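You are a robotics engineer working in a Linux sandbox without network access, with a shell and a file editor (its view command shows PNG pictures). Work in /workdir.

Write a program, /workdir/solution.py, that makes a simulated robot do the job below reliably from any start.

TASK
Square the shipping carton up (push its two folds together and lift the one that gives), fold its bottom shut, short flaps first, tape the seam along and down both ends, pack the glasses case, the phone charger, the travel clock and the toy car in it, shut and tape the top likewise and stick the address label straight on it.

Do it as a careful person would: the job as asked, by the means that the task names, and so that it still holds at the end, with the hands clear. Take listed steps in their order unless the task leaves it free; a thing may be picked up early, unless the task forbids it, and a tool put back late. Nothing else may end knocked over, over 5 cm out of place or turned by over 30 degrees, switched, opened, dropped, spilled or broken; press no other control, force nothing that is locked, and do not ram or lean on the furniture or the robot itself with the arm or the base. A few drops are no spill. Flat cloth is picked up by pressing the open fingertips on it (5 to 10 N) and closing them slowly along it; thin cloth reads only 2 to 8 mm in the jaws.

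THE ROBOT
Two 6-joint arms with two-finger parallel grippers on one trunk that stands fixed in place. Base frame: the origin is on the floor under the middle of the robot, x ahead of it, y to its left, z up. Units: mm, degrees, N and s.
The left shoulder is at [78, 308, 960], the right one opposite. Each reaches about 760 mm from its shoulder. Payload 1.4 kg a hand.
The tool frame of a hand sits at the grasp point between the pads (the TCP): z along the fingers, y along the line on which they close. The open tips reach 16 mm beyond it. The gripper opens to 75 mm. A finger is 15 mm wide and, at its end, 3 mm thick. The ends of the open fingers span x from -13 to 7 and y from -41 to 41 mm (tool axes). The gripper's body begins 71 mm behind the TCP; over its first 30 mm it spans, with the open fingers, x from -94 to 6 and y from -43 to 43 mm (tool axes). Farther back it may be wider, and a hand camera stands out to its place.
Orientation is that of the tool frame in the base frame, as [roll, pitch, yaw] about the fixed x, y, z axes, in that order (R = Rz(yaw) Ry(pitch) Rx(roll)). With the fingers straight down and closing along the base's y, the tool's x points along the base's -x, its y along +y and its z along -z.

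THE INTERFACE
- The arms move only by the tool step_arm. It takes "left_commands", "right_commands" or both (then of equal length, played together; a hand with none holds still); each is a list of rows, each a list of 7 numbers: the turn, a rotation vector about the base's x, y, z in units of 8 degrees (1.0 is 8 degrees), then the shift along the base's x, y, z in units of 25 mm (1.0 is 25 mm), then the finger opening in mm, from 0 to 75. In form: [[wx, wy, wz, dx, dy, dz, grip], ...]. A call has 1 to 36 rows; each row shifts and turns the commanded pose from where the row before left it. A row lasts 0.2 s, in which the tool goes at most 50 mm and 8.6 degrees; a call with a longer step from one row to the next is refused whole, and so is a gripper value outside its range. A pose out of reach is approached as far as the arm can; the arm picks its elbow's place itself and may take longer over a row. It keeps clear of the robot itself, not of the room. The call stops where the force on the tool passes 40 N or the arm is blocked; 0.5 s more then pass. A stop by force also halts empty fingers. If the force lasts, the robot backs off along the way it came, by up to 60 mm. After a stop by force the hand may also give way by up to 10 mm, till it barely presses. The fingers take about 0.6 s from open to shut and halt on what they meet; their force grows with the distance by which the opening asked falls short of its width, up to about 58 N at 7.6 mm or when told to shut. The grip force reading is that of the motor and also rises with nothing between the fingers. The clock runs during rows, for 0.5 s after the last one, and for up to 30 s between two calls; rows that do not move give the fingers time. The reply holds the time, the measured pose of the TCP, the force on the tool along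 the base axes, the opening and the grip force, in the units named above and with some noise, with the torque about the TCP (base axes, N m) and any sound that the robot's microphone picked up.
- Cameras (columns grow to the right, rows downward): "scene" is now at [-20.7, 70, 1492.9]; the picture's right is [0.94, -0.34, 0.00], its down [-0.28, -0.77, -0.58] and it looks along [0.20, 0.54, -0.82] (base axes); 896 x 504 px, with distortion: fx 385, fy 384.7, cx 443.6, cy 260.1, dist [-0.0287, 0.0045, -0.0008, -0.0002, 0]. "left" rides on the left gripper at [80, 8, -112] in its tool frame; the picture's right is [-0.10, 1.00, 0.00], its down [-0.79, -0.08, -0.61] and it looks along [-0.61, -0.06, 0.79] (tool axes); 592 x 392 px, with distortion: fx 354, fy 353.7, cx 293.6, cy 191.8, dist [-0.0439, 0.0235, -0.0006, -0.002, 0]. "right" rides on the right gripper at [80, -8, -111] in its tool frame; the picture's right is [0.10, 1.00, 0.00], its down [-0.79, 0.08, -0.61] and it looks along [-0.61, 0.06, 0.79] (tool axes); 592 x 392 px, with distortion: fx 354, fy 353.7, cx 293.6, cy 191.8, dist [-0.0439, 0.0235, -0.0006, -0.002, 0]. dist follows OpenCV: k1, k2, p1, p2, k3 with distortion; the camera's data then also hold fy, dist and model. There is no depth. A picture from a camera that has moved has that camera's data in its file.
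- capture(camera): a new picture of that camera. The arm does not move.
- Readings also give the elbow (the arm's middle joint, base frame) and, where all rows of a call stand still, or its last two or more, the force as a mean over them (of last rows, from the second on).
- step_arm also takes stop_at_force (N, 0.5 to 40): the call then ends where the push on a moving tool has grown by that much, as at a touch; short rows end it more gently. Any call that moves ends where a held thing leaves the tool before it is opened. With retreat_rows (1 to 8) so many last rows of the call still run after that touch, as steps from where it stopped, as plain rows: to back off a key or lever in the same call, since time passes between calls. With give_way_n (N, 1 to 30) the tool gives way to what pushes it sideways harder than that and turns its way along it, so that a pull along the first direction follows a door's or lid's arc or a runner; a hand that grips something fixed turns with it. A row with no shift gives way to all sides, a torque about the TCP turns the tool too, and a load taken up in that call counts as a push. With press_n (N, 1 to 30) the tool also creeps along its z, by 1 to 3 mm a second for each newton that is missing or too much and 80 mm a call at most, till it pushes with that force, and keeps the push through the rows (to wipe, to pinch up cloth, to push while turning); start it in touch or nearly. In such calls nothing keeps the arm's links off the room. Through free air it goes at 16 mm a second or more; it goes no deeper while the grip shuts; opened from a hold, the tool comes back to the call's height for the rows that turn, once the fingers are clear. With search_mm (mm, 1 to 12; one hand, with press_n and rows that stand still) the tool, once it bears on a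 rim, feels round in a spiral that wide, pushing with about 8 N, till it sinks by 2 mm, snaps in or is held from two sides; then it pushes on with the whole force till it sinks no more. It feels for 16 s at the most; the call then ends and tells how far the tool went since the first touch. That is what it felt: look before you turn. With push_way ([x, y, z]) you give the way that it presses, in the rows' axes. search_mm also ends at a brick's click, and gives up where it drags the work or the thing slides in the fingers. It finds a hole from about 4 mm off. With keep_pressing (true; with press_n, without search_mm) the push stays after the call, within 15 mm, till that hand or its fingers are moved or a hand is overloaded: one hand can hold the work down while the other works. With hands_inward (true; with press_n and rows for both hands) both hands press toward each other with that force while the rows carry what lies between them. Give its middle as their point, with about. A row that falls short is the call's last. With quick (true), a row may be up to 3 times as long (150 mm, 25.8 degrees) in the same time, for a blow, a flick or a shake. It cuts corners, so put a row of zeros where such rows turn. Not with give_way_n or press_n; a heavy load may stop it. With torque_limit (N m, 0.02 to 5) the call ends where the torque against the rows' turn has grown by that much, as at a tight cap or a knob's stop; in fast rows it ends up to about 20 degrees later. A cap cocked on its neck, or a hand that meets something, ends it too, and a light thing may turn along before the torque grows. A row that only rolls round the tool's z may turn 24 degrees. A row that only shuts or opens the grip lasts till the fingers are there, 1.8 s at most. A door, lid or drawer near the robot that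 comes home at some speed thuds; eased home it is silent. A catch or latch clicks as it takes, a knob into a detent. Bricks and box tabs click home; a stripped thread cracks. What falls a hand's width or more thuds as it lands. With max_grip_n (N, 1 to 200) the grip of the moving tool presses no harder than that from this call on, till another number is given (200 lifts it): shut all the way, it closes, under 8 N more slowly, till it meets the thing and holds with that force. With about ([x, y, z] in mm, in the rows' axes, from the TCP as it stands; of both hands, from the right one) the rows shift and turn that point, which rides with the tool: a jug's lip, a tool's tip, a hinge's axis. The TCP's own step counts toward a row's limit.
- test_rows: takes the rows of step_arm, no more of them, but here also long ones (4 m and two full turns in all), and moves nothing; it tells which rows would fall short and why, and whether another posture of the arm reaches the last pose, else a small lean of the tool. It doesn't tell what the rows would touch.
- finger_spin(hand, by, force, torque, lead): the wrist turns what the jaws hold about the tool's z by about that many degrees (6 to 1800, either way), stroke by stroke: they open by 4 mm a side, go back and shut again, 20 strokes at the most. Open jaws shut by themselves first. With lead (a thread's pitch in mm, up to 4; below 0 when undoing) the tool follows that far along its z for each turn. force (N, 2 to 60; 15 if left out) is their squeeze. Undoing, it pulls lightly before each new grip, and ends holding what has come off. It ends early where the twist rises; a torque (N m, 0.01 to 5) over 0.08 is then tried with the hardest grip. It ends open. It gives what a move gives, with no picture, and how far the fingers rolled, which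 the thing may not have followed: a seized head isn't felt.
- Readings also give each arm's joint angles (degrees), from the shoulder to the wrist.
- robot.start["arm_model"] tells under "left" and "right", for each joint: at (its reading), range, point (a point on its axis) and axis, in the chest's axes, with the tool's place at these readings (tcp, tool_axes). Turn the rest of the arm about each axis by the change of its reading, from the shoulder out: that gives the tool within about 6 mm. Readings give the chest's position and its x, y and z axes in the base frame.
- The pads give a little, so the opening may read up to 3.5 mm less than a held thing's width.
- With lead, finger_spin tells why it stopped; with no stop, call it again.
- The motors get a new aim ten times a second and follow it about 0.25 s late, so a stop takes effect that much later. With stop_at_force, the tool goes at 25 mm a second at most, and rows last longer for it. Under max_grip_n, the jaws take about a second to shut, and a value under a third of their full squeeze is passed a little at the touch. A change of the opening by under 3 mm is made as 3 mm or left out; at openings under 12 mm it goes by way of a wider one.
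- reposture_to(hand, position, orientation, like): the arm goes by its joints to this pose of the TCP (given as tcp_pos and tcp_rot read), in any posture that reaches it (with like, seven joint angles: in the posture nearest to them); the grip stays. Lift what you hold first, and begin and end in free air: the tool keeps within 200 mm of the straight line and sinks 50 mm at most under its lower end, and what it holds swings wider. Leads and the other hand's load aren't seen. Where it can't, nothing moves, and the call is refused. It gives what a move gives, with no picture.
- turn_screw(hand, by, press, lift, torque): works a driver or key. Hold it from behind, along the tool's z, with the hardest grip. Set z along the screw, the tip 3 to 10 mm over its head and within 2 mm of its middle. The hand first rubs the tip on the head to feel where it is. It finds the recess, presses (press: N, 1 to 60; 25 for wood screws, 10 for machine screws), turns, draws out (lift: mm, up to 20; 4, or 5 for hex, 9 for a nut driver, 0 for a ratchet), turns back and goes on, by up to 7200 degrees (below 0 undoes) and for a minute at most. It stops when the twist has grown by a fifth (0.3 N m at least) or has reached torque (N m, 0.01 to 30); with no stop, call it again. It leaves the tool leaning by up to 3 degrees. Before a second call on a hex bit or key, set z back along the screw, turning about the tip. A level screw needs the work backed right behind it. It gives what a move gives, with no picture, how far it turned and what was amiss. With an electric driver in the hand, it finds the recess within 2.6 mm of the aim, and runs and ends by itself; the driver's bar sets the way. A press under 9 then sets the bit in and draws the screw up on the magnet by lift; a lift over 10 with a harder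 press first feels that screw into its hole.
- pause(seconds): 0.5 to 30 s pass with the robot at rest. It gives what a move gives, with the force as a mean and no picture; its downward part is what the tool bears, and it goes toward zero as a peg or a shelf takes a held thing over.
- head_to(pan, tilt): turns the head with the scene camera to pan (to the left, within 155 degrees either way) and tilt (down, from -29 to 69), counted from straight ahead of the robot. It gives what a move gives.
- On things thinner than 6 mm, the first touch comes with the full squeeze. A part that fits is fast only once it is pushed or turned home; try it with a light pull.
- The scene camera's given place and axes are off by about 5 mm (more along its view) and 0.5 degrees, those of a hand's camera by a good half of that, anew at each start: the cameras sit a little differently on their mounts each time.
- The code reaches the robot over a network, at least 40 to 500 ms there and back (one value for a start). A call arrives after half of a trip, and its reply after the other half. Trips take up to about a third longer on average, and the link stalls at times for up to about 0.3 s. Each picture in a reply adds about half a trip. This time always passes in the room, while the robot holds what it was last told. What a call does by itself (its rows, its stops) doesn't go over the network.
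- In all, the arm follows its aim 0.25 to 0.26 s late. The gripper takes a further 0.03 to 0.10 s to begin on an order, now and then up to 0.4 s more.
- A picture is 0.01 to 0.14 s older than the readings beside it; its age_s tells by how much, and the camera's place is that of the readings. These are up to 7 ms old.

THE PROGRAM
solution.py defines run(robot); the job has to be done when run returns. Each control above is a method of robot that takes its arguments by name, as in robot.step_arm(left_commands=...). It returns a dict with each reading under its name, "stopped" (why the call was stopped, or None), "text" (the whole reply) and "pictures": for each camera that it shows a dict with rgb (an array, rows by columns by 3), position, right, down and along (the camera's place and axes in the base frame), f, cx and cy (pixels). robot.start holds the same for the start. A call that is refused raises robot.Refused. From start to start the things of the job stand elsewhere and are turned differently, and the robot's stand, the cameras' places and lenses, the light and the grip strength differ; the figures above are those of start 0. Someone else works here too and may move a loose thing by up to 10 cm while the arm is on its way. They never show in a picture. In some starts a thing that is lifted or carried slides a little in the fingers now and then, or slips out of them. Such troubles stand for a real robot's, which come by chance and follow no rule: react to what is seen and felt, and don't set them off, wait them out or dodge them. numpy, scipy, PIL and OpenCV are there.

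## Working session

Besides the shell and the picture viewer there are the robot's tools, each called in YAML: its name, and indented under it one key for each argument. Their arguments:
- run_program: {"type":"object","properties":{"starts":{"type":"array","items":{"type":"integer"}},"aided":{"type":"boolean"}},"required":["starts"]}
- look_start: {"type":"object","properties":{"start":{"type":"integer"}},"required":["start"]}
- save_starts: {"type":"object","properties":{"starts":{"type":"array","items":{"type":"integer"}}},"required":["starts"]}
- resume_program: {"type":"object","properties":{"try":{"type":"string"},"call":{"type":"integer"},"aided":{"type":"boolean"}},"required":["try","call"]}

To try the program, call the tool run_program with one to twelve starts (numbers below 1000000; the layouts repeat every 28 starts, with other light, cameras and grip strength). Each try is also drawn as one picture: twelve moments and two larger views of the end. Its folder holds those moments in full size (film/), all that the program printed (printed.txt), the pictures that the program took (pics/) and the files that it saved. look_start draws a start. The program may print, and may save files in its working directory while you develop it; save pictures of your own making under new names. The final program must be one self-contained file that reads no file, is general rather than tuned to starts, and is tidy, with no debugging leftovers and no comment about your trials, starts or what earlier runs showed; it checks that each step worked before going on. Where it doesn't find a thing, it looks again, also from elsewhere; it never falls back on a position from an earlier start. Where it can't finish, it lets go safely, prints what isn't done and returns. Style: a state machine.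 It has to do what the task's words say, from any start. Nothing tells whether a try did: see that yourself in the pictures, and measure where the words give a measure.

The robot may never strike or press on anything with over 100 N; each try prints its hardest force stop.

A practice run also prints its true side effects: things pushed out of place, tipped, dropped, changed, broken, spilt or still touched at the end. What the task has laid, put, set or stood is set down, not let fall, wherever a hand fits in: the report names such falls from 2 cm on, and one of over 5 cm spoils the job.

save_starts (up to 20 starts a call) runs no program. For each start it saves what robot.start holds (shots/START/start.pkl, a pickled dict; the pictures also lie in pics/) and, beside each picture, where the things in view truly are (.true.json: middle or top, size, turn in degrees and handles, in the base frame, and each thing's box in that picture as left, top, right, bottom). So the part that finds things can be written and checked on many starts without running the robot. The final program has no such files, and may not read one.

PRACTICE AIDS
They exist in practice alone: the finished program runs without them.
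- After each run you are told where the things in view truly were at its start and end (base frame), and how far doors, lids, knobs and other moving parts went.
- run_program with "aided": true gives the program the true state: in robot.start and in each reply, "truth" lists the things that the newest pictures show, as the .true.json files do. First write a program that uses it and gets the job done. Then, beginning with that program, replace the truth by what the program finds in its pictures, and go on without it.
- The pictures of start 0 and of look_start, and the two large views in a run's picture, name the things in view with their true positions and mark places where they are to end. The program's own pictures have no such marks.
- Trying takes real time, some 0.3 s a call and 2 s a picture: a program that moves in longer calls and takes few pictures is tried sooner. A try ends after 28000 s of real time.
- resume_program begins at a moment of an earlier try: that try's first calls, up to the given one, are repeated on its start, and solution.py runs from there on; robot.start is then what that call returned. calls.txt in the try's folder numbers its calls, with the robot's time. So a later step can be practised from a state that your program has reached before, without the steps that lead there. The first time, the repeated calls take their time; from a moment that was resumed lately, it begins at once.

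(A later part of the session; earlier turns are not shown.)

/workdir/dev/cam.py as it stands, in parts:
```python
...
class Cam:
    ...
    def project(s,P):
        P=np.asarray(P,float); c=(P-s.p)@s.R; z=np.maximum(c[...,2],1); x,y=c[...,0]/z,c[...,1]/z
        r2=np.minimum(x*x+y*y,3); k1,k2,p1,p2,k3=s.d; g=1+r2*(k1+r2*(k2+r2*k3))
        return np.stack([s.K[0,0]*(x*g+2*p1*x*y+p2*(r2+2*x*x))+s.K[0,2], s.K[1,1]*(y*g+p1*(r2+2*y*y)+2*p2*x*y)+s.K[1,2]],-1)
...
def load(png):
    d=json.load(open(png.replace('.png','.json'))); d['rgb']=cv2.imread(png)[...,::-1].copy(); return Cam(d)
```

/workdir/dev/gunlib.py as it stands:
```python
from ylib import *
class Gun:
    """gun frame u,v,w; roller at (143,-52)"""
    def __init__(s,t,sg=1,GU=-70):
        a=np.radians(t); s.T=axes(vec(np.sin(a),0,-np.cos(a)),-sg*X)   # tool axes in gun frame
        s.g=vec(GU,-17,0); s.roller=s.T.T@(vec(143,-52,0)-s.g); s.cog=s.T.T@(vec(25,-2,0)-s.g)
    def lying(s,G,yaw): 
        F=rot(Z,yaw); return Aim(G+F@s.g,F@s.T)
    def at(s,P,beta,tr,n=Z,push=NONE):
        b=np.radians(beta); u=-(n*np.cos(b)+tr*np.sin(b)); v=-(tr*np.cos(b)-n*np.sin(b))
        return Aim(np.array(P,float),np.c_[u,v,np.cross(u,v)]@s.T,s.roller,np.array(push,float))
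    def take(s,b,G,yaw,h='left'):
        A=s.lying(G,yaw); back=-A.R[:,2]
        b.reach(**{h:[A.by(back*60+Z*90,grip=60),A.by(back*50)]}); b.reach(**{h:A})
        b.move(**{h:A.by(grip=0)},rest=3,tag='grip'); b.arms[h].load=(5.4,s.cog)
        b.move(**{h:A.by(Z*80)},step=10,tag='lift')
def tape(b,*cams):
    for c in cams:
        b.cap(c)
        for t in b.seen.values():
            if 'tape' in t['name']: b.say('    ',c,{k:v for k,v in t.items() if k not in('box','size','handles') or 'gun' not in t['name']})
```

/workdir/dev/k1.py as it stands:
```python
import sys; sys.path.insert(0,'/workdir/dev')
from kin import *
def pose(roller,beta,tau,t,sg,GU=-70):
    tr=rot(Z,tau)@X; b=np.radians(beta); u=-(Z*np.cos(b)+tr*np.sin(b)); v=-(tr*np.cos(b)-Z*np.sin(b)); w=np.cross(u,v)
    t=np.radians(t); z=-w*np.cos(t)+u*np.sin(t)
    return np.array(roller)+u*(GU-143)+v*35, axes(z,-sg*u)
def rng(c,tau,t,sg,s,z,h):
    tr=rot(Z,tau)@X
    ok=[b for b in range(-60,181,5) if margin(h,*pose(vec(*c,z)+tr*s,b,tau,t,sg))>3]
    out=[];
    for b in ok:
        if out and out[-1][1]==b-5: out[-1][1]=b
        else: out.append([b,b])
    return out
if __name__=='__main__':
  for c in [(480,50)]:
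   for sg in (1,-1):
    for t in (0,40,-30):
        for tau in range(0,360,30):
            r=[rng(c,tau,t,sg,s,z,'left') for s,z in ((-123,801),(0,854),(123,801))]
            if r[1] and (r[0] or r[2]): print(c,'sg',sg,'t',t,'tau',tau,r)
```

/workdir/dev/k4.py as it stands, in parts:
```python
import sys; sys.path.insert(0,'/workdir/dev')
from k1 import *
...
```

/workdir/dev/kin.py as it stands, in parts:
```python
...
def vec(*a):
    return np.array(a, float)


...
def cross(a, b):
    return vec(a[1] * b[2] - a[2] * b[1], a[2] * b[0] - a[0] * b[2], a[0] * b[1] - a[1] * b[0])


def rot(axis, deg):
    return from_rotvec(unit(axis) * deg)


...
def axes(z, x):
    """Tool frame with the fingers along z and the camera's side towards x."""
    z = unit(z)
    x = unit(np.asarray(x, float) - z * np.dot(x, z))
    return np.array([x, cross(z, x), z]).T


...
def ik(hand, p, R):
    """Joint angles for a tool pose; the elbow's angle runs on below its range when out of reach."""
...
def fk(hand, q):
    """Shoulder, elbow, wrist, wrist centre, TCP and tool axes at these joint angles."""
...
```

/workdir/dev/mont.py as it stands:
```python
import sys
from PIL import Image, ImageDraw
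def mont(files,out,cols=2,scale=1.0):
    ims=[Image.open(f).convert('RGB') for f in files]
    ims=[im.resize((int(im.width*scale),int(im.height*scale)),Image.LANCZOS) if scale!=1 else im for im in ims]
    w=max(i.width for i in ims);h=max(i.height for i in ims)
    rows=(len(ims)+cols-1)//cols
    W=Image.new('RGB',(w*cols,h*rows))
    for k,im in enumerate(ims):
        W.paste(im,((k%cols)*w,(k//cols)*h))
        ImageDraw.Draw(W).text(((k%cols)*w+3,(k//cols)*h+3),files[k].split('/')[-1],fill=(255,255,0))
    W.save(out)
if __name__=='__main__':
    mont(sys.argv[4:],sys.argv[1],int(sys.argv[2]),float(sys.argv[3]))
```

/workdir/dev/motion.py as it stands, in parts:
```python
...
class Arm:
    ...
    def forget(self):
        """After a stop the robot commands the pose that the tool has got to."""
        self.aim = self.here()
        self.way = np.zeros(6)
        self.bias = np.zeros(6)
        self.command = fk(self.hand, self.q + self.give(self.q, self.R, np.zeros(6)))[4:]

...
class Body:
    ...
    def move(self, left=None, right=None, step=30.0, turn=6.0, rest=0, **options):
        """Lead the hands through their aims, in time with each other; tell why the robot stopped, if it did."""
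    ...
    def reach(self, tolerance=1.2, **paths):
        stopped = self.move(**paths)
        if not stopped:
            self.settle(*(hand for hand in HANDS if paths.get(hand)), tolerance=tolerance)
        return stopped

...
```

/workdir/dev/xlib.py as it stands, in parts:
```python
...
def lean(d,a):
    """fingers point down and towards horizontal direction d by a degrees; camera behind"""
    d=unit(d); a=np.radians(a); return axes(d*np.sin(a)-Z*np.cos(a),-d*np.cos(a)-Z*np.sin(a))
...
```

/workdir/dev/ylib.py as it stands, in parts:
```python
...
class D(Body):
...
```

run_program:
  starts: [27]
  aided: true

```text
start 27: the program ran to its end; ended at 50 s after 35 calls; force stops 0; side effects: lp gun is still touched; picture: runs/028_start27/film.png
truly, at the start (base frame, mm): shipping carton middle [448.0, 25.0, 742.0], turned -88.0 degrees; glasses case middle [306.0, -433.0, 762.0], turned 170.0 degrees; shipping carton inside top [404.0, 24.0, 818.0], turned -88.0 degrees; phone charger middle [401.0, -361.0, 758.0], turned 164.0 degrees; travel clock middle [328.0, -342.0, 772.0], turned 173.0 degrees; toy car middle [252.0, -325.0, 763.0], turned 171.0 degrees; address label middle [514.0, -417.0, 815.0], turned -96.0 degrees; lost property tray middle [316.0, -388.0, 747.0], turned 168.0 degrees; shipping carton left bottom flap middle [362.0, 58.0, 748.0], turned to 0.0 degrees (shut 90.0, open 0.0); shipping carton front bottom flap middle [359.0, 22.0, 742.0], turned to 0.0 degrees (shut 90.0, open 0.0); shipping carton back bottom flap middle [364.0, -127.0, 751.0], turned to 0.0 degrees (shut 90.0, open 0.0); shipping carton right bottom flap middle [369.0, -162.0, 744.0], turned to -0.0 degrees (shut 90.0, open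 0.0); shipping carton left wall middle [447.0, 60.0, 748.0], turned to 2.0 degrees (shut 90.0, open 0.0); shipping carton right wall middle [453.0, -160.0, 744.0], turned to 2.0 degrees (shut 90.0, open 0.0); label feeder middle [540.0, -420.0, 777.0], turned -96.0 degrees; shipping carton back wall middle [452.0, -125.0, 751.0], turned to 178.0 degrees (shut 90.0, open 0.0)
truly, at the end (base frame, mm): shipping carton middle [448.0, 25.0, 742.0], turned -88.0 degrees; glasses case middle [306.0, -433.0, 762.0], turned 170.0 degrees; shipping carton inside top [404.0, 24.0, 818.0], turned -88.0 degrees; phone charger middle [401.0, -361.0, 758.0], turned 164.0 degrees; travel clock middle [328.0, -342.0, 772.0], turned 173.0 degrees; toy car middle [252.0, -325.0, 763.0], turned 171.0 degrees; address label middle [514.0, -417.0, 815.0], turned -96.0 degrees; red tape gun middle [365.0, 281.0, 899.0], turned -34.0 degrees; shipping carton back wall middle [452.0, -125.0, 751.0], turned to 178.0 degrees (shut 90.0, open 0.0); shipping carton left wall middle [447.0, 60.0, 748.0], turned to 2.0 degrees (shut 90.0, open 0.0); shipping carton front top flap middle [537.0, 28.0, 742.0], turned to 0.0 degrees (shut 90.0, open 0.0); shipping carton back top flap middle [541.0, -122.0, 751.0], turned to 0.0 degrees (shut 90.0, open 0.0); shipping carton left top flap middle [532.0, 63.0, 748.0], turned to 0.0 degrees (shut 90.0, open 0.0); shipping carton front bottom flap middle [359.0, 22.0, 742.0], turned to 0.0 degrees (shut 90.0, open 0.0); shipping carton back bottom flap middle [364.0, -127.0, 751.0], turned to 0.0 degrees (shut 90.0, open 0.0); shipping carton left bottom flap middle [362.0, 58.0, 748.0], turned to 0.0 degrees (shut 90.0, open 0.0)
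truly, parts that move: shipping carton left bottom flap turns from 90 (shut) to 0 (open) degrees: 0 at the start, 0 to 0 on the way, 0 at the end; shipping carton front bottom flap turns from 90 (shut) to 0 (open) degrees: 0 at the start, 0 to 0 on the way, 0 at the end; shipping carton back bottom flap turns from 90 (shut) to 0 (open) degrees: 0 at the start, 0 to 0 on the way, 0 at the end; shipping carton right bottom flap turns from 90 (shut) to 0 (open) degrees: -0 at the start, -0 to -0 on the way, -0 at the end; shipping carton left wall turns from 90 (shut) to 0 (open) degrees: 2 at the start, 2 to 2 on the way, 2 at the end; shipping carton right wall turns from 90 (shut) to 0 (open) degrees: 2 at the start, 2 to 2 on the way, 2 at the end; shipping carton back wall turns from 90 (shut) to 0 (open) degrees: 178 at the start, 178 to 178 on the way, 178 at the end; shipping carton front top flap turns from 90 (shut) to 0 (open) degrees: 0 at the start, 0 to 0 on the way, 0 at the end
```

```bash
cd /workdir && d=$(ls -d runs/* | tail -1); cut -c1-260 $d/log.txt; python3 dev/mont.py /tmp/a.png 3 0.8 $d/pics/*right.png $(ls $d/pics/*scene.png | tail -1)
```

```text
14.474585898376745 [468.2 -39.4 861.7]
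  >> 16.8 left_mean force: [-0.38, 0.14, -0.07] right_mean force: [-3.41, -0.01, 0.29]
grip 16.8 l [478.  280.9 769.4] e [-1.5 -0.2  0.4] [0.  0.2 0.2] F [ 0.1  0.6 -0.8] w 21.8 q [  1.  36. 109.  13.  78. -26.]
lift 19.2 l [486.2 280.3 854.9] e [ 6.7 -0.8  5.9] [-0.4 -1.4  0.1] F [-0.1 -0.1 -5.1] w 21.8 q [  1.  26. 102.  28.  78. -26.]
upright 27.8 l [503.4 200.9 819.5] e [3.4 0.9 6.5] [-0.4 -1.   0.6] F [ 0.8 -0.4 -4.3] w 21.8 q [ 37.   5. 134.   9. 160. -74.]
     scene {'name': 'red tape gun', 'centre': [448.0, 231.0, 944.0], 'yaw': -32.0, 'tilt': 89, 'foot_top_z': [791.0, 1096.0]}
     right {'name': 'red tape gun', 'centre': [448.0, 231.0, 944.0], 'yaw': -32.0, 'tilt': 89, 'foot_top_z': [791.0, 1096.0]}
near 32.6 l [499.1 199.1 776.4] e [-0.9 -0.9 -1.6] [ 0.2  0.4 -0.1] F [ 0.  -0.5 -1.9] w 21.8 q [ 37.  12. 138.  -0. 159. -75.]
  >> 36.8 stopped in row 12 (left hand): touch
felt 36.8 l [394.5 260.1 920.6] e [0. 0. 0.] [0. 0. 0.] F [ 0.3  1.2 -1.2] w 21.8 q [ 37.  19. 140. -13. 161. -74.]
     right {'name': 'red tape gun', 'centre': [455.0, 228.0, 882.0], 'yaw': -31.0, 'tilt': 89, 'foot_top_z': [735.0, 1030.0]}
press 38.7 l [513.  191.7 750.1] e [-1.5 -1.8 -3.9] [ 0.4  1.7 -0.7] F [ 0.6 -1.4  3.7] w 21.8 q [ 36.  19. 136.  -7. 158. -78.]
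     right {'name': 'red tape gun', 'centre': [466.0, 224.0, 888.0], 'yaw': -32.0, 'tilt': 88, 'foot_top_z': [735.0, 1041.0]}
roll 40.8 l [493.9 199.8 749.1] e [ 1.1 -6.1 -4.9] [-0.6  1.1 -1. ] F [ 0.3 -0.7  5.7] w 21.8 q [ 37.  15. 142.  -9. 158. -77.]
     right {'name': 'red tape gun', 'centre': [446.0, 237.0, 887.0], 'yaw': -33.0, 'tilt': 88, 'foot_top_z': [734.0, 1039.0]}
roll 43.1 l [473.  209.5 748.6] e [ 1.9 -9.  -5.3] [-1.   1.1 -1.3] F [ 2.  -1.   5.6] w 21.8 q [ 37.  11. 147. -10. 158. -76.]
     right {'name': 'red tape gun', 'centre': [425.0, 248.0, 886.0], 'yaw': -33.0, 'tilt': 88, 'foot_top_z': [734.0, 1038.0]}
roll 46.4 l [431.2 231.4 747.7] e [  3.3 -12.1  -6.2] [-1.5  0.7 -1.5] F [ 2.8 -0.6  4.5] w 21.8 q [ 39.   2. 158.  -8. 158. -72.]
     right {'name': 'red tape gun', 'centre': [383.0, 271.0, 885.0], 'yaw': -33.0, 'tilt': 87, 'foot_top_z': [734.0, 1036.0]}
up 48.7 l [404.6 254.6 761.5] e [-23.2  11.1 -22.5] [ 2.5  5.  -1. ] F [ 0.4 -0.7 -4.6] w 21.8 q [ 40.  -6. 156.  10. 159. -70.]
     scene {'name': 'red tape gun', 'centre': [365.0, 281.0, 899.0], 'yaw': -34.0, 'tilt': 88, 'foot_top_z': [741.0, 1057.0]}
     right {'name': 'red tape gun', 'centre': [365.0, 281.0, 899.0], 'yaw': -34.0, 'tilt': 88, 'foot_top_z': [741.0, 1057.0]}
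```

View /tmp/a.png

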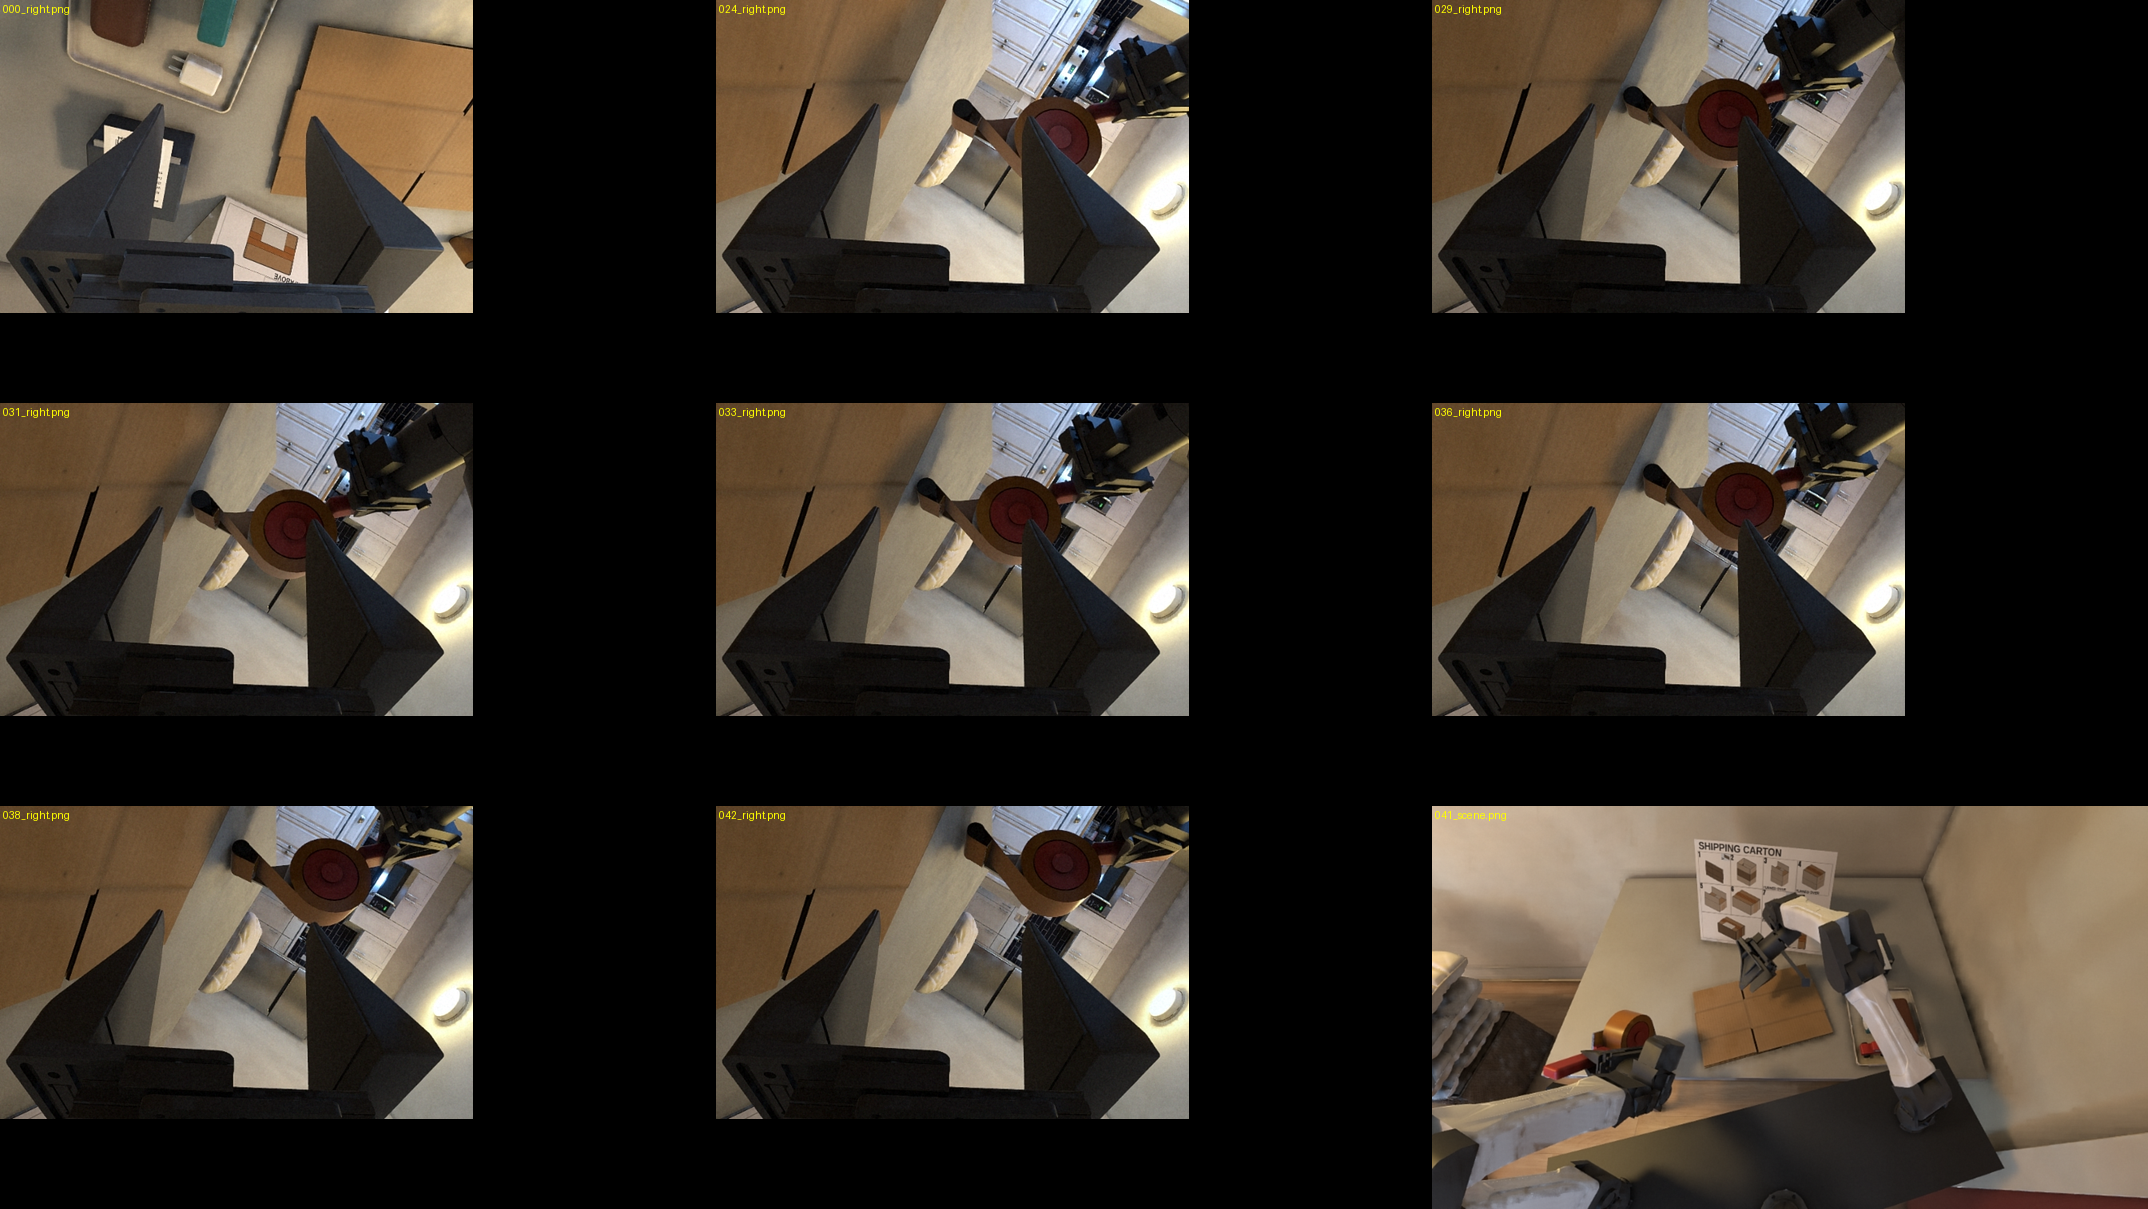

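```bash
cd /workdir && cat > dev/plane.py <<'E'
import sys; sys.path.insert(0,'/workdir/dev')
from kin import *
from cam import *
def plane(png,P,a,b,ra,rb,res=0.4,gamma=0.6,grid=20):
    c=load(png); A=np.arange(ra[0],ra[1],res); Bv=np.arange(rb[1],rb[0],-res)
    W=np.array(P,float)+A[None,:,None]*a+Bv[:,None,None]*b; uv=c.project(W).astype(np.float32)
    im=cv2.remap(c.rgb,uv[...,0],uv[...,1],cv2.INTER_CUBIC); im=(255*(im/255.)**gamma).astype(np.uint8)[...,::-1].copy()
    if grid:
      for x in np.arange(np.ceil(ra[0]/grid)*grid,ra[1],grid):
        for y in np.arange(np.ceil(rb[0]/grid)*grid,rb[1],grid):
            cv2.circle(im,(int((x-ra[0])/res),int((rb[1]-y)/res)),2 if x==0 and y==0 else 1,(0,255,0),-1)
    cv2.putText(im,png.split('/')[-1][:-4],(2,12),0,0.4,(0,255,255)); return im
def sheet(ims,cols,out='/tmp/a.png'):
    ims=list(ims); ims+=[ims[0]*0]*(-len(ims)%cols); cv2.imwrite(out,np.vstack([np.hstack(ims[i:i+cols]) for i in range(0,len(ims),cols)]))
E
python3 - <<'E'
import sys; sys.path.insert(0,'/workdir/dev')
from plane import *
tr=rot(Z,148)@X; w=np.cross(Z,tr); d='runs/028_start27/pics/'
sheet([plane(d+'024_right.png',vec(503,201,810)+w*25,-tr,Z,(-70,70),(-40,120),.3),plane(d+'031_right.png',vec(513,192,750)+w*25,-tr,Z,(-70,70),(-40,120),.3)],2)
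E
```

```text
(no output)
```

View /tmp/a.png

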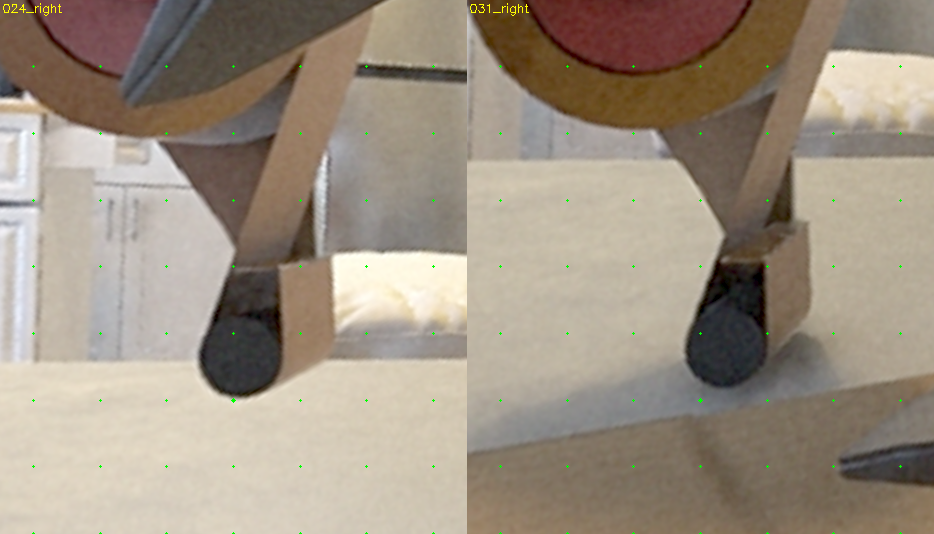

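```bash
cd /workdir
cat > solution.py <<'E'
import sys; sys.path.insert(0,'/workdir/dev')
from gunlib import *
def run(robot):
    b=D(robot,'028_start27'); g=Gun(25); tr=rot(Z,135)@X; P=vec(530,10,763)
    b.left.forget()
    b.move(left=g.at(vec(470,220,830),45,rot(Z,150)@X))
    R=Aim(vec(470,-190,753),axes(-Z,-Y),TIP,grip=75)
    b.move(right=b.right.aim.by(Z*40-Y*80)); b.reach(right=[R.by(Z*100),R.by(Z*20)])
    b.reach(left=[g.at(P+Z*60,45,tr),g.at(P+Z*20,45,tr)],tag='near')
    b.move(right=R.by(push=-Z*12),left=g.at(P,45,tr),step=5)
    b.move(left=g.at(P,45,tr,push=-Z*8),tag='press'); tape(b,'right')
    for s in (25,50,100):
        b.move(left=g.at(P+tr*s,45,tr,push=-Z*8),step=5,tag='roll'); tape(b,'right')
    b.move(left=g.at(P+tr*100+Z*40,45,tr),step=5,tag='up'); tape(b,'right')
    b.move(left=g.at(P+tr*140+Z*40,45,tr),step=5,tag='on'); tape(b,'scene','right')
    b.move(left=g.at(P+tr*140+Z*40,10,tr),step=5,tag='tilt'); tape(b,'right')
E
python3 dev/mock.py 2>&1 | tail; tail -1 runs/028_start27/calls.txt
```

```text
mock ok
35 49.3 s capture
```

resume_program:
  try: "028_start27"
  call: 35
  aided: true

```text
start 27: the program ran to its end; ended at 90 s after 27 calls; force stops 0; side effects: lp carton back is still touched; lp gun is still touched; picture: runs/029_start27/film.png
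truly, at the start (base frame, mm): shipping carton middle [448.0, 25.0, 742.0], turned -88.0 degrees; glasses case middle [306.0, -433.0, 762.0], turned 170.0 degrees; shipping carton inside top [404.0, 24.0, 818.0], turned -88.0 degrees; phone charger middle [401.0, -361.0, 758.0], turned 164.0 degrees; travel clock middle [328.0, -342.0, 772.0], turned 173.0 degrees; toy car middle [252.0, -325.0, 763.0], turned 171.0 degrees; address label middle [514.0, -417.0, 815.0], turned -96.0 degrees; lost property tray middle [316.0, -388.0, 747.0], turned 168.0 degrees; shipping carton left bottom flap middle [362.0, 58.0, 748.0], turned to 0.0 degrees (shut 90.0, open 0.0); shipping carton front bottom flap middle [359.0, 22.0, 742.0], turned to 0.0 degrees (shut 90.0, open 0.0); shipping carton back bottom flap middle [364.0, -127.0, 751.0], turned to 0.0 degrees (shut 90.0, open 0.0); shipping carton right bottom flap middle [369.0, -162.0, 744.0], turned to -0.0 degrees (shut 90.0, open 0.0); shipping carton left wall middle [447.0, 60.0, 748.0], turned to 2.0 degrees (shut 90.0, open 0.0); shipping carton right wall middle [453.0, -160.0, 744.0], turned to 2.0 degrees (shut 90.0, open 0.0); label feeder middle [540.0, -420.0, 777.0], turned -96.0 degrees; shipping carton back wall middle [452.0, -125.0, 751.0], turned to 178.0 degrees (shut 90.0, open 0.0)
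truly, at the end (base frame, mm): shipping carton middle [441.0, 21.0, 746.0], turned -84.0 degrees; glasses case middle [306.0, -433.0, 762.0], turned 170.0 degrees; shipping carton inside top [396.0, 14.0, 822.0], turned -84.0 degrees; phone charger middle [401.0, -361.0, 758.0], turned 164.0 degrees; travel clock middle [328.0, -342.0, 772.0], turned 173.0 degrees; toy car middle [252.0, -325.0, 763.0], turned 171.0 degrees; address label middle [514.0, -417.0, 815.0], turned -96.0 degrees; shipping carton right wall middle [459.0, -163.0, 742.0], turned to 2.0 degrees (shut 90.0, open 0.0); shipping carton back wall middle [455.0, -128.0, 749.0], turned to 178.0 degrees (shut 90.0, open 0.0); shipping carton right top flap middle [543.0, -155.0, 742.0], turned to 0.1 degrees (shut 90.0, open 0.0); red tape gun middle [454.0, 87.0, 950.0], turned -48.0 degrees; shipping carton back top flap middle [544.0, -120.0, 749.0], turned to 0.0 degrees (shut 90.0, open 0.0); shipping carton right bottom flap middle [374.0, -171.0, 742.0], turned to -0.0 degrees (shut 90.0, open 0.0); shipping carton back bottom flap middle [367.0, -137.0, 749.0], turned to 0.0 degrees (shut 90.0, open 0.0); shipping carton front top flap middle [529.0, 30.0, 746.0], turned to -0.0 degrees (shut 90.0, open 0.0); shipping carton front bottom flap middle [352.0, 12.0, 746.0], turned to 0.0 degrees (shut 90.0, open 0.0)
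truly, parts that move: shipping carton left bottom flap turns from 90 (shut) to 0 (open) degrees: 0 at the start, 0 to 0 on the way, 0 at the end; shipping carton front bottom flap turns from 90 (shut) to 0 (open) degrees: 0 at the start, 0 to 0 on the way, 0 at the end; shipping carton back bottom flap turns from 90 (shut) to 0 (open) degrees: 0 at the start, 0 to 0 on the way, 0 at the end; shipping carton right bottom flap turns from 90 (shut) to 0 (open) degrees: -0 at the start, -0 to -0 on the way, -0 at the end; shipping carton left wall turns from 90 (shut) to 0 (open) degrees: 2 at the start, 2 to 2 on the way, 2 at the end; shipping carton right wall turns from 90 (shut) to 0 (open) degrees: 2 at the start, 2 to 2 on the way, 2 at the end; shipping carton back wall turns from 90 (shut) to 0 (open) degrees: 178 at the start, 178 to 178 on the way, 178 at the end; shipping carton front top flap turns from 90 (shut) to 0 (open) degrees: 0 at the start, 0 to 0 on the way, -0 at the end
```

```bash
cd /workdir && d=$(ls -d runs/* | tail -1); cut -c1-260 $d/log.txt; python3 dev/mont.py /tmp/a.png 3 0.7 $(ls $d/pics/*right.png | tail -6)
```

```text
  !! margin right [ 469.8 -119.8  901.6] [  5.7  69.4  35.7  96.3  25.1 -39.1]
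near 62.0 l [528.3  -0.2 785.6] e [ -1.7 -10.2   2.6] [-1.1  0.8 -0.9] F [-1.  -0.8 -3.3] w 21.8 q [ 51.  29. 110.   8. 157. -77.]
press 69.2 l [531.5   6.5 767. ] e [ 1.5 -3.5  4. ] [-0.4 -0.  -0. ] F [-1.5  2.1  3.4] w 21.8 q [ 51.  32. 111.   3. 159. -77.]
     right {'name': 'red tape gun', 'centre': [489.0, 53.0, 901.0], 'yaw': -47.0, 'tilt': 89, 'foot_top_z': [749.0, 1052.0]}
roll 71.5 l [517.   22.  768.7] e [ 4.7 -5.7  5.7] [-1.  -0.4  0.1] F [ 1.4 -2.6  2.3] w 21.8 q [ 51.  28. 118.   1. 159. -77.]
     right {'name': 'red tape gun', 'centre': [475.0, 71.0, 900.0], 'yaw': -46.0, 'tilt': 89, 'foot_top_z': [749.0, 1051.0]}
roll 73.6 l [499.   38.8 768.4] e [ 4.3 -6.5  5.4] [-1.1 -0.2  0.1] F [ 0.7 -2.3  2. ] w 21.8 q [ 52.  24. 124.   0. 159. -75.]
     right {'name': 'red tape gun', 'centre': [457.0, 89.0, 900.0], 'yaw': -47.0, 'tilt': 88, 'foot_top_z': [749.0, 1051.0]}
roll 76.9 l [462.5  73.2 766.2] e [ 3.2 -7.5  3.2] [-1.1  0.2 -0.2] F [ 1.2 -0.9  2.4] w 21.8 q [ 53.  16. 136.  -1. 159. -73.]
     right {'name': 'red tape gun', 'centre': [421.0, 124.0, 899.0], 'yaw': -47.0, 'tilt': 88, 'foot_top_z': [748.0, 1050.0]}
up 79.6 l [461.1  79.2 805.9] e [ 1.8 -1.6  2.9] [-0.2 -0.4  0.1] F [ 0.7 -0.1 -5.8] w 21.8 q [ 53.   9. 133.   9. 160. -72.]
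     right {'name': 'red tape gun', 'centre': [418.0, 124.0, 936.0], 'yaw': -47.0, 'tilt': 89, 'foot_top_z': [784.0, 1088.0]}
on 82.4 l [433.9 105.4 809.6] e [ 2.9 -3.6  6.6] [-0.4 -0.7 -0.2] F [ 0.8 -1.1 -4.8] w 21.8 q [ 55.   0. 141.  11. 161. -70.]
     scene {'name': 'red tape gun', 'centre': [390.0, 151.0, 940.0], 'yaw': -47.0, 'tilt': 89, 'foot_top_z': [789.0, 1091.0]}
     right {'name': 'red tape gun', 'centre': [390.0, 151.0, 940.0], 'yaw': -47.0, 'tilt': 89, 'foot_top_z': [789.0, 1091.0]}
tilt 89.1 l [435.4 107.6 808.9] e [ 4.4 -1.4  5.9] [ 0.5 -0.3 -0.3] F [-1.2  3.  -4.9] w 21.8 q [ 51.  31.  87.  66. 156. -76.]
     right {'name': 'red tape gun', 'centre': [454.0, 87.0, 950.0], 'yaw': -48.0, 'tilt': 89, 'foot_top_z': [788.0, 1113.0]}
```

View /tmp/a.png

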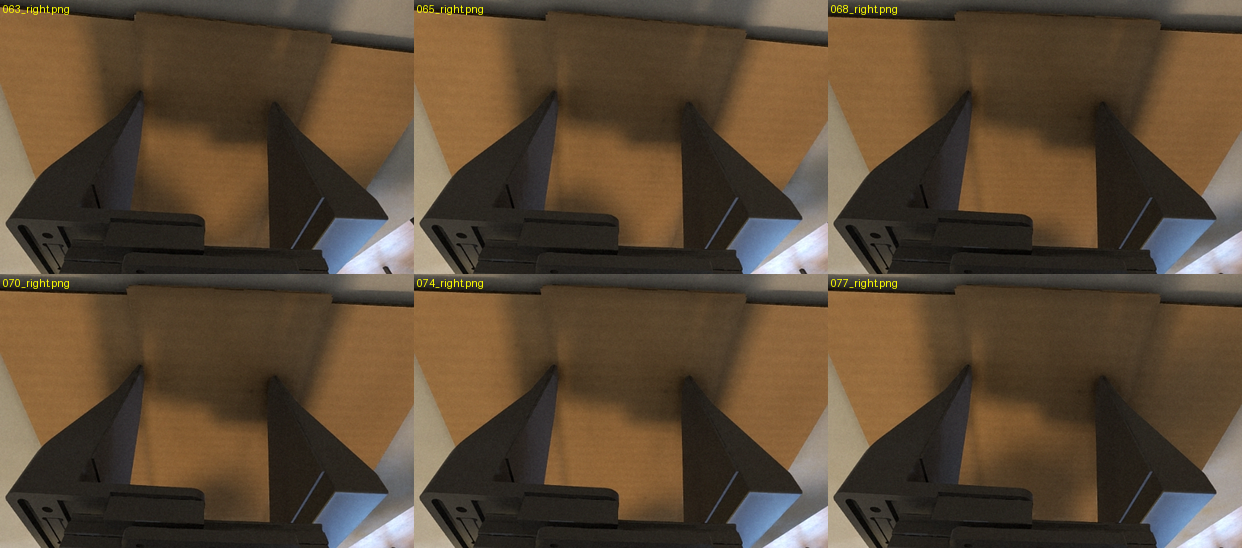

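```bash
cd /workdir && python3 - <<'E'
import cv2,glob
f=sorted(glob.glob('runs/029_start27/pics/*scene.png'))[-1]; im=cv2.imread(f)[170:380,180:520]; cv2.imwrite('/tmp/a.png',cv2.resize(im,None,fx=2.5,fy=2.5,interpolation=cv2.INTER_CUBIC))
E
```

```text
(no output)
```

View /tmp/a.png

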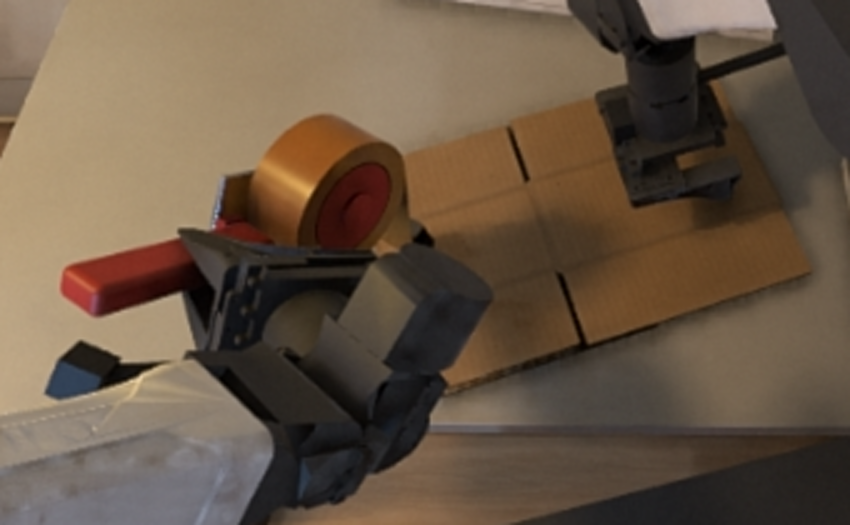

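```bash
cd /workdir && cat >> dev/gunlib.py <<'E'
def swing(h,qa,A,n=10):
    qb=ik(h,A.tcp,A.R); return [Aim(*fk(h,qa+(qb-qa)*s)[4:]) for s in np.linspace(1/n,1,n)]+[A]
E
python3 - <<'E'
import sys; sys.path.insert(0,'/workdir/dev')
from gunlib import *
from shape import *
from k1 import rng
for tau in (-20,-10,2,15):
  print(tau,[rng((x,60),tau,25,1,0,765,'left') for x in (360,400,450,500,550)])
g=Gun(25); qa=vec(51,31,87,66,156,-76); A=g.at(vec(380,60,830),-45,X)
for a in swing('left',qa,A): print(a.tcp+a.R@g.roller, a.tcp, ik('left',a.tcp,a.R))
E
```

```text
-20 [[[-60, 15]], [[-60, 5]], [[-60, 0]], [[-60, -10]], [[-60, -15]]]
-10 [[[-35, 25]], [[-45, 20]], [[-55, 15]], [[-60, 5]], [[-60, 0]]]
2 [[[45, 45]], [[40, 40]], [[-45, -45], [30, 30]], [[-50, -35], [20, 25]], [[-55, -10], [0, 15]]]
15 [[], [], [], [], []]
[450.2  50.2 786.1] [414.  134.7 981.3] [ 48.9  25.6  96.1  55.2 145.4 -56.7]
[474.2   1.4 798.5] [393.4 144.5 938.5] [ 46.8  20.1 105.2  44.4 134.9 -37.4]
[498.6 -22.2 831.1] [372.8 138.8 900.6] [ 44.6  14.7 114.4  33.6 124.3 -18.1]
[517.4 -18.7 867.8] [353.1 121.  873.8] [ 42.5   9.3 123.5  22.8 113.7   1.3]
[526.4   4.9 894.9] [334.   96.9 861.6] [ 40.4   3.8 132.6  12.  103.2  20.6]
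[523.4  36.6 904.7] [314.4  73.  864.8] [ 38.3  -1.6 141.7   1.2  92.6  39.9]
[507.9  63.8 896.9] [292.8  55.  880.8] [ 36.2  -7.  150.8  -9.6  82.1  59.2]
[479.4  77.6 876.7] [267.7  46.6 905. ] [ 34.  -12.5 160.  -20.4  71.5  78.5]
[437.2  75.1 852.1] [238.3  48.7 931.7] [ 31.9 -17.9 169.1 -31.2  60.9  97.8]
[380.  60. 830.] [204.6  60.  955.9] [ 29.8 -23.3 178.2 -42.   50.4 117.2]
[380.  60. 830.] [204.6  60.  955.9] [ 29.8 -23.3 178.2 -42.   50.4 117.2]
```

```bash
cd /workdir && cat > solution.py <<'E'
import sys; sys.path.insert(0,'/workdir/dev')
from gunlib import *
def run(robot):
    b=D(robot,'029_start27'); g=Gun(25); tr=rot(Z,-15)@X; P=vec(435,85,765)
    R=Aim(vec(470,-70,753),lean(Y,35),TIP,grip=75)
    b.move(right=[b.right.aim.by(Z*20,push=NONE),R.by(Z*20-Y*150)],left=b.left.aim.by(Z*40))
    b.reach(left=swing('left',b.left.q,g.at(P+Z*60,-45,tr))+[g.at(P+Z*20,-45,tr)],tag='near')
    b.reach(right=R.by(Z*20)); tape(b,'right')
    b.move(right=R.by(push=-Z*12),left=g.at(P,-45,tr),step=5)
    b.move(left=g.at(P,-45,tr,push=-Z*10),tag='press',rest=5); tape(b,'right')
    for s,be in ((15,-35),(50,-20),(100,-20)):
        b.move(left=g.at(P+tr*s,be,tr,push=-Z*10),step=5,tag='roll'); tape(b,'right')
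    b.move(left=g.at(P+tr*100+Z*30,-20,tr),step=5,tag='up'); tape(b,'scene','right')
E
python3 dev/mock.py 2>&1 | tail; tail -1 runs/029_start27/calls.txt
```

```text
mock ok
62 89.3 s capture
```

resume_program:
  try: "029_start27"
  call: 62
  aided: true

```text
start 27: the program ran to its end; ended at 131 s after 25 calls; force stops 0; side effects: lp carton back is still touched; lp carton back top is still touched; lp gun is still touched; picture: runs/030_start27/film.png
truly, at the start (base frame, mm): shipping carton middle [448.0, 25.0, 742.0], turned -88.0 degrees; glasses case middle [306.0, -433.0, 762.0], turned 170.0 degrees; shipping carton inside top [404.0, 24.0, 818.0], turned -88.0 degrees; phone charger middle [401.0, -361.0, 758.0], turned 164.0 degrees; travel clock middle [328.0, -342.0, 772.0], turned 173.0 degrees; toy car middle [252.0, -325.0, 763.0], turned 171.0 degrees; address label middle [514.0, -417.0, 815.0], turned -96.0 degrees; lost property tray middle [316.0, -388.0, 747.0], turned 168.0 degrees; shipping carton left bottom flap middle [362.0, 58.0, 748.0], turned to 0.0 degrees (shut 90.0, open 0.0); shipping carton front bottom flap middle [359.0, 22.0, 742.0], turned to 0.0 degrees (shut 90.0, open 0.0); shipping carton back bottom flap middle [364.0, -127.0, 751.0], turned to 0.0 degrees (shut 90.0, open 0.0); shipping carton right bottom flap middle [369.0, -162.0, 744.0], turned to -0.0 degrees (shut 90.0, open 0.0); shipping carton left wall middle [447.0, 60.0, 748.0], turned to 2.0 degrees (shut 90.0, open 0.0); shipping carton right wall middle [453.0, -160.0, 744.0], turned to 2.0 degrees (shut 90.0, open 0.0); label feeder middle [540.0, -420.0, 777.0], turned -96.0 degrees; shipping carton back wall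 middle [452.0, -125.0, 751.0], turned to 178.0 degrees (shut 90.0, open 0.0)
truly, at the end (base frame, mm): shipping carton inside top [399.0, 19.0, 819.0], turned -86.0 degrees; phone charger middle [401.0, -361.0, 758.0], turned 164.0 degrees; travel clock middle [328.0, -342.0, 772.0], turned 173.0 degrees; toy car middle [252.0, -325.0, 763.0], turned 171.0 degrees; address label middle [514.0, -417.0, 815.0], turned -96.0 degrees; shipping carton back wall middle [454.0, -128.0, 751.0], turned to 178.0 degrees (shut 90.0, open 0.0); shipping carton back top flap middle [543.0, -121.0, 751.0], turned to 0.3 degrees (shut 90.0, open 0.0); red tape gun middle [425.0, 97.0, 912.0], turned -10.0 degrees; shipping carton back bottom flap middle [365.0, -134.0, 751.0], turned to 0.0 degrees (shut 90.0, open 0.0); shipping carton front top flap middle [532.0, 28.0, 742.0], turned to 0.1 degrees (shut 90.0, open 0.0); shipping carton left wall middle [441.0, 57.0, 748.0], turned to 2.0 degrees (shut 90.0, open 0.0); shipping carton front bottom flap middle [355.0, 16.0, 742.0], turned to 0.0 degrees (shut 90.0, open 0.0); shipping carton left top flap middle [526.0, 63.0, 748.0], turned to 0.2 degrees (shut 90.0, open 0.0); shipping carton left bottom flap middle [356.0, 51.0, 748.0], turned to 0.3 degrees (shut 90.0, open 0.0); carton leaflet middle [784.0, -144.0, 873.0], turned -114.0 degrees; lost property tray middle [316.0, -388.0, 747.0], turned 168.0 degrees
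truly, parts that move: shipping carton left bottom flap turns from 90 (shut) to 0 (open) degrees: 0 at the start, 0 to 0.4 on the way, 0.3 at the end; shipping carton front bottom flap turns from 90 (shut) to 0 (open) degrees: 0 at the start, 0 to 0 on the way, 0 at the end; shipping carton back bottom flap turns from 90 (shut) to 0 (open) degrees: 0 at the start, 0 to 0 on the way, 0 at the end; shipping carton right bottom flap turns from 90 (shut) to 0 (open) degrees: -0 at the start, -0 to -0 on the way, 0 at the end; shipping carton left wall turns from 90 (shut) to 0 (open) degrees: 2 at the start, 2 to 2 on the way, 2 at the end; shipping carton right wall turns from 90 (shut) to 0 (open) degrees: 2 at the start, 2 to 2 on the way, 2 at the end; shipping carton back wall turns from 90 (shut) to 0 (open) degrees: 178 at the start, 178 to 178 on the way, 178 at the end; shipping carton front top flap turns from 90 (shut) to 0 (open) degrees: 0 at the start, -0.1 to 0.1 on the way, 0.1 at the end
```

```bash
cd /workdir && d=$(ls -d runs/* | tail -1); cut -c1-260 $d/log.txt | grep -v "red tape gun"; python3 dev/mont.py /tmp/a.png 3 0.8 $(ls $d/pics/*right.png | tail -6)
```

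```text
near 102.5 l [446.1  96.5 779.6] e [11.1 11.5 -5.4] [ 1.9 -1.5  3.9] F [ 0.   0.1 -2.3] w 21.8 q [  1.  11. 154.  -9.  21.  66.]
  >> 116.7 left_mean force: [-0.04, -0.61, 8.46] right_mean force: [-1.37, -1.35, 16.99]
press 116.7 l [419.6  75.8 764.6] e [-15.4  -9.2  -0.4] [-1.3  3.1 -2.2] F [-0.5  0.1  8.7] w 21.8 q [  0.  19. 146.  14.  16.  46.]
roll 119.8 l [424.6  74.5 764.4] e [-24.9  -6.6  -0.6] [ 0.2  3.8 -3.4] F [-1.6  0.5  5.7] w 21.8 q [  3.  19. 132.  35.  20.  50.]
roll 124.5 l [433.6  71.7 764.1] e [-49.7  -0.3  -0.9] [ 0.5  7.7 -3.9] F [-2.7  0.5  5. ] w 21.8 q [  5.  31. 104.  63.  24.  57.]
roll 127.7 l [478.6  60.9 764.3] e [-53.    1.8  -0.7] [ 0.9  7.8 -4.2] F [-3.1  0.4  7. ] w 21.8 q [ 7. 39. 89. 68. 24. 59.]
up 130.0 l [513.7  61.2 800.6] e [-17.9   2.1   5.6] [ 1.2  0.3 -3.3] F [ 2.   0.6 -3.4] w 21.8 q [ 7. 35. 88. 63. 25. 62.]
```

View /tmp/a.png

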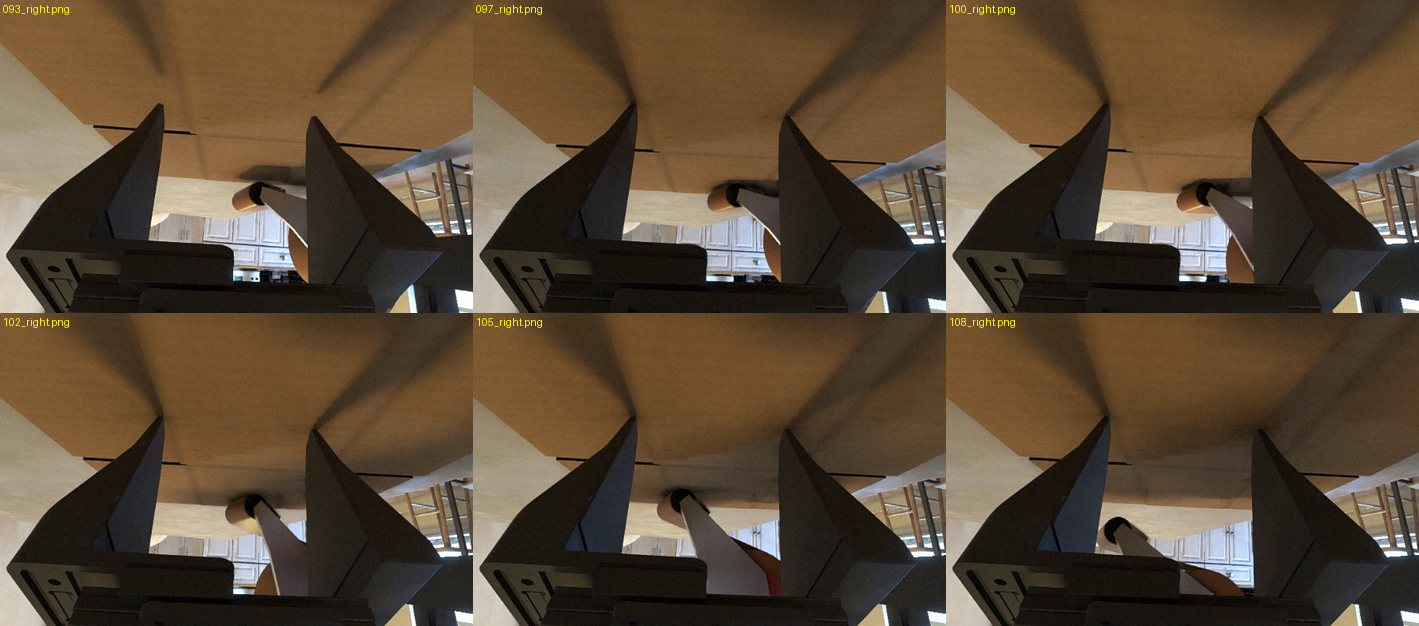

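```bash
cd /workdir && python3 - <<'E'
import cv2,glob,numpy as np
f=sorted(glob.glob('runs/030_start27/pics/*scene.png'))[-1]; a=cv2.resize(cv2.imread(f)[200:340,290:470],None,fx=3,fy=3,interpolation=cv2.INTER_CUBIC)
c=cv2.imread('runs/030_start27/pics/108_right.png')[185:325,180:400][::-1,::-1]; c=(255*(c/255.)**0.6).astype('uint8'); c=cv2.resize(c,None,fx=3,fy=3,interpolation=cv2.INTER_CUBIC)
cv2.imwrite('/tmp/a.png',np.hstack([a,c]))
E
```

```text
(no output)
```

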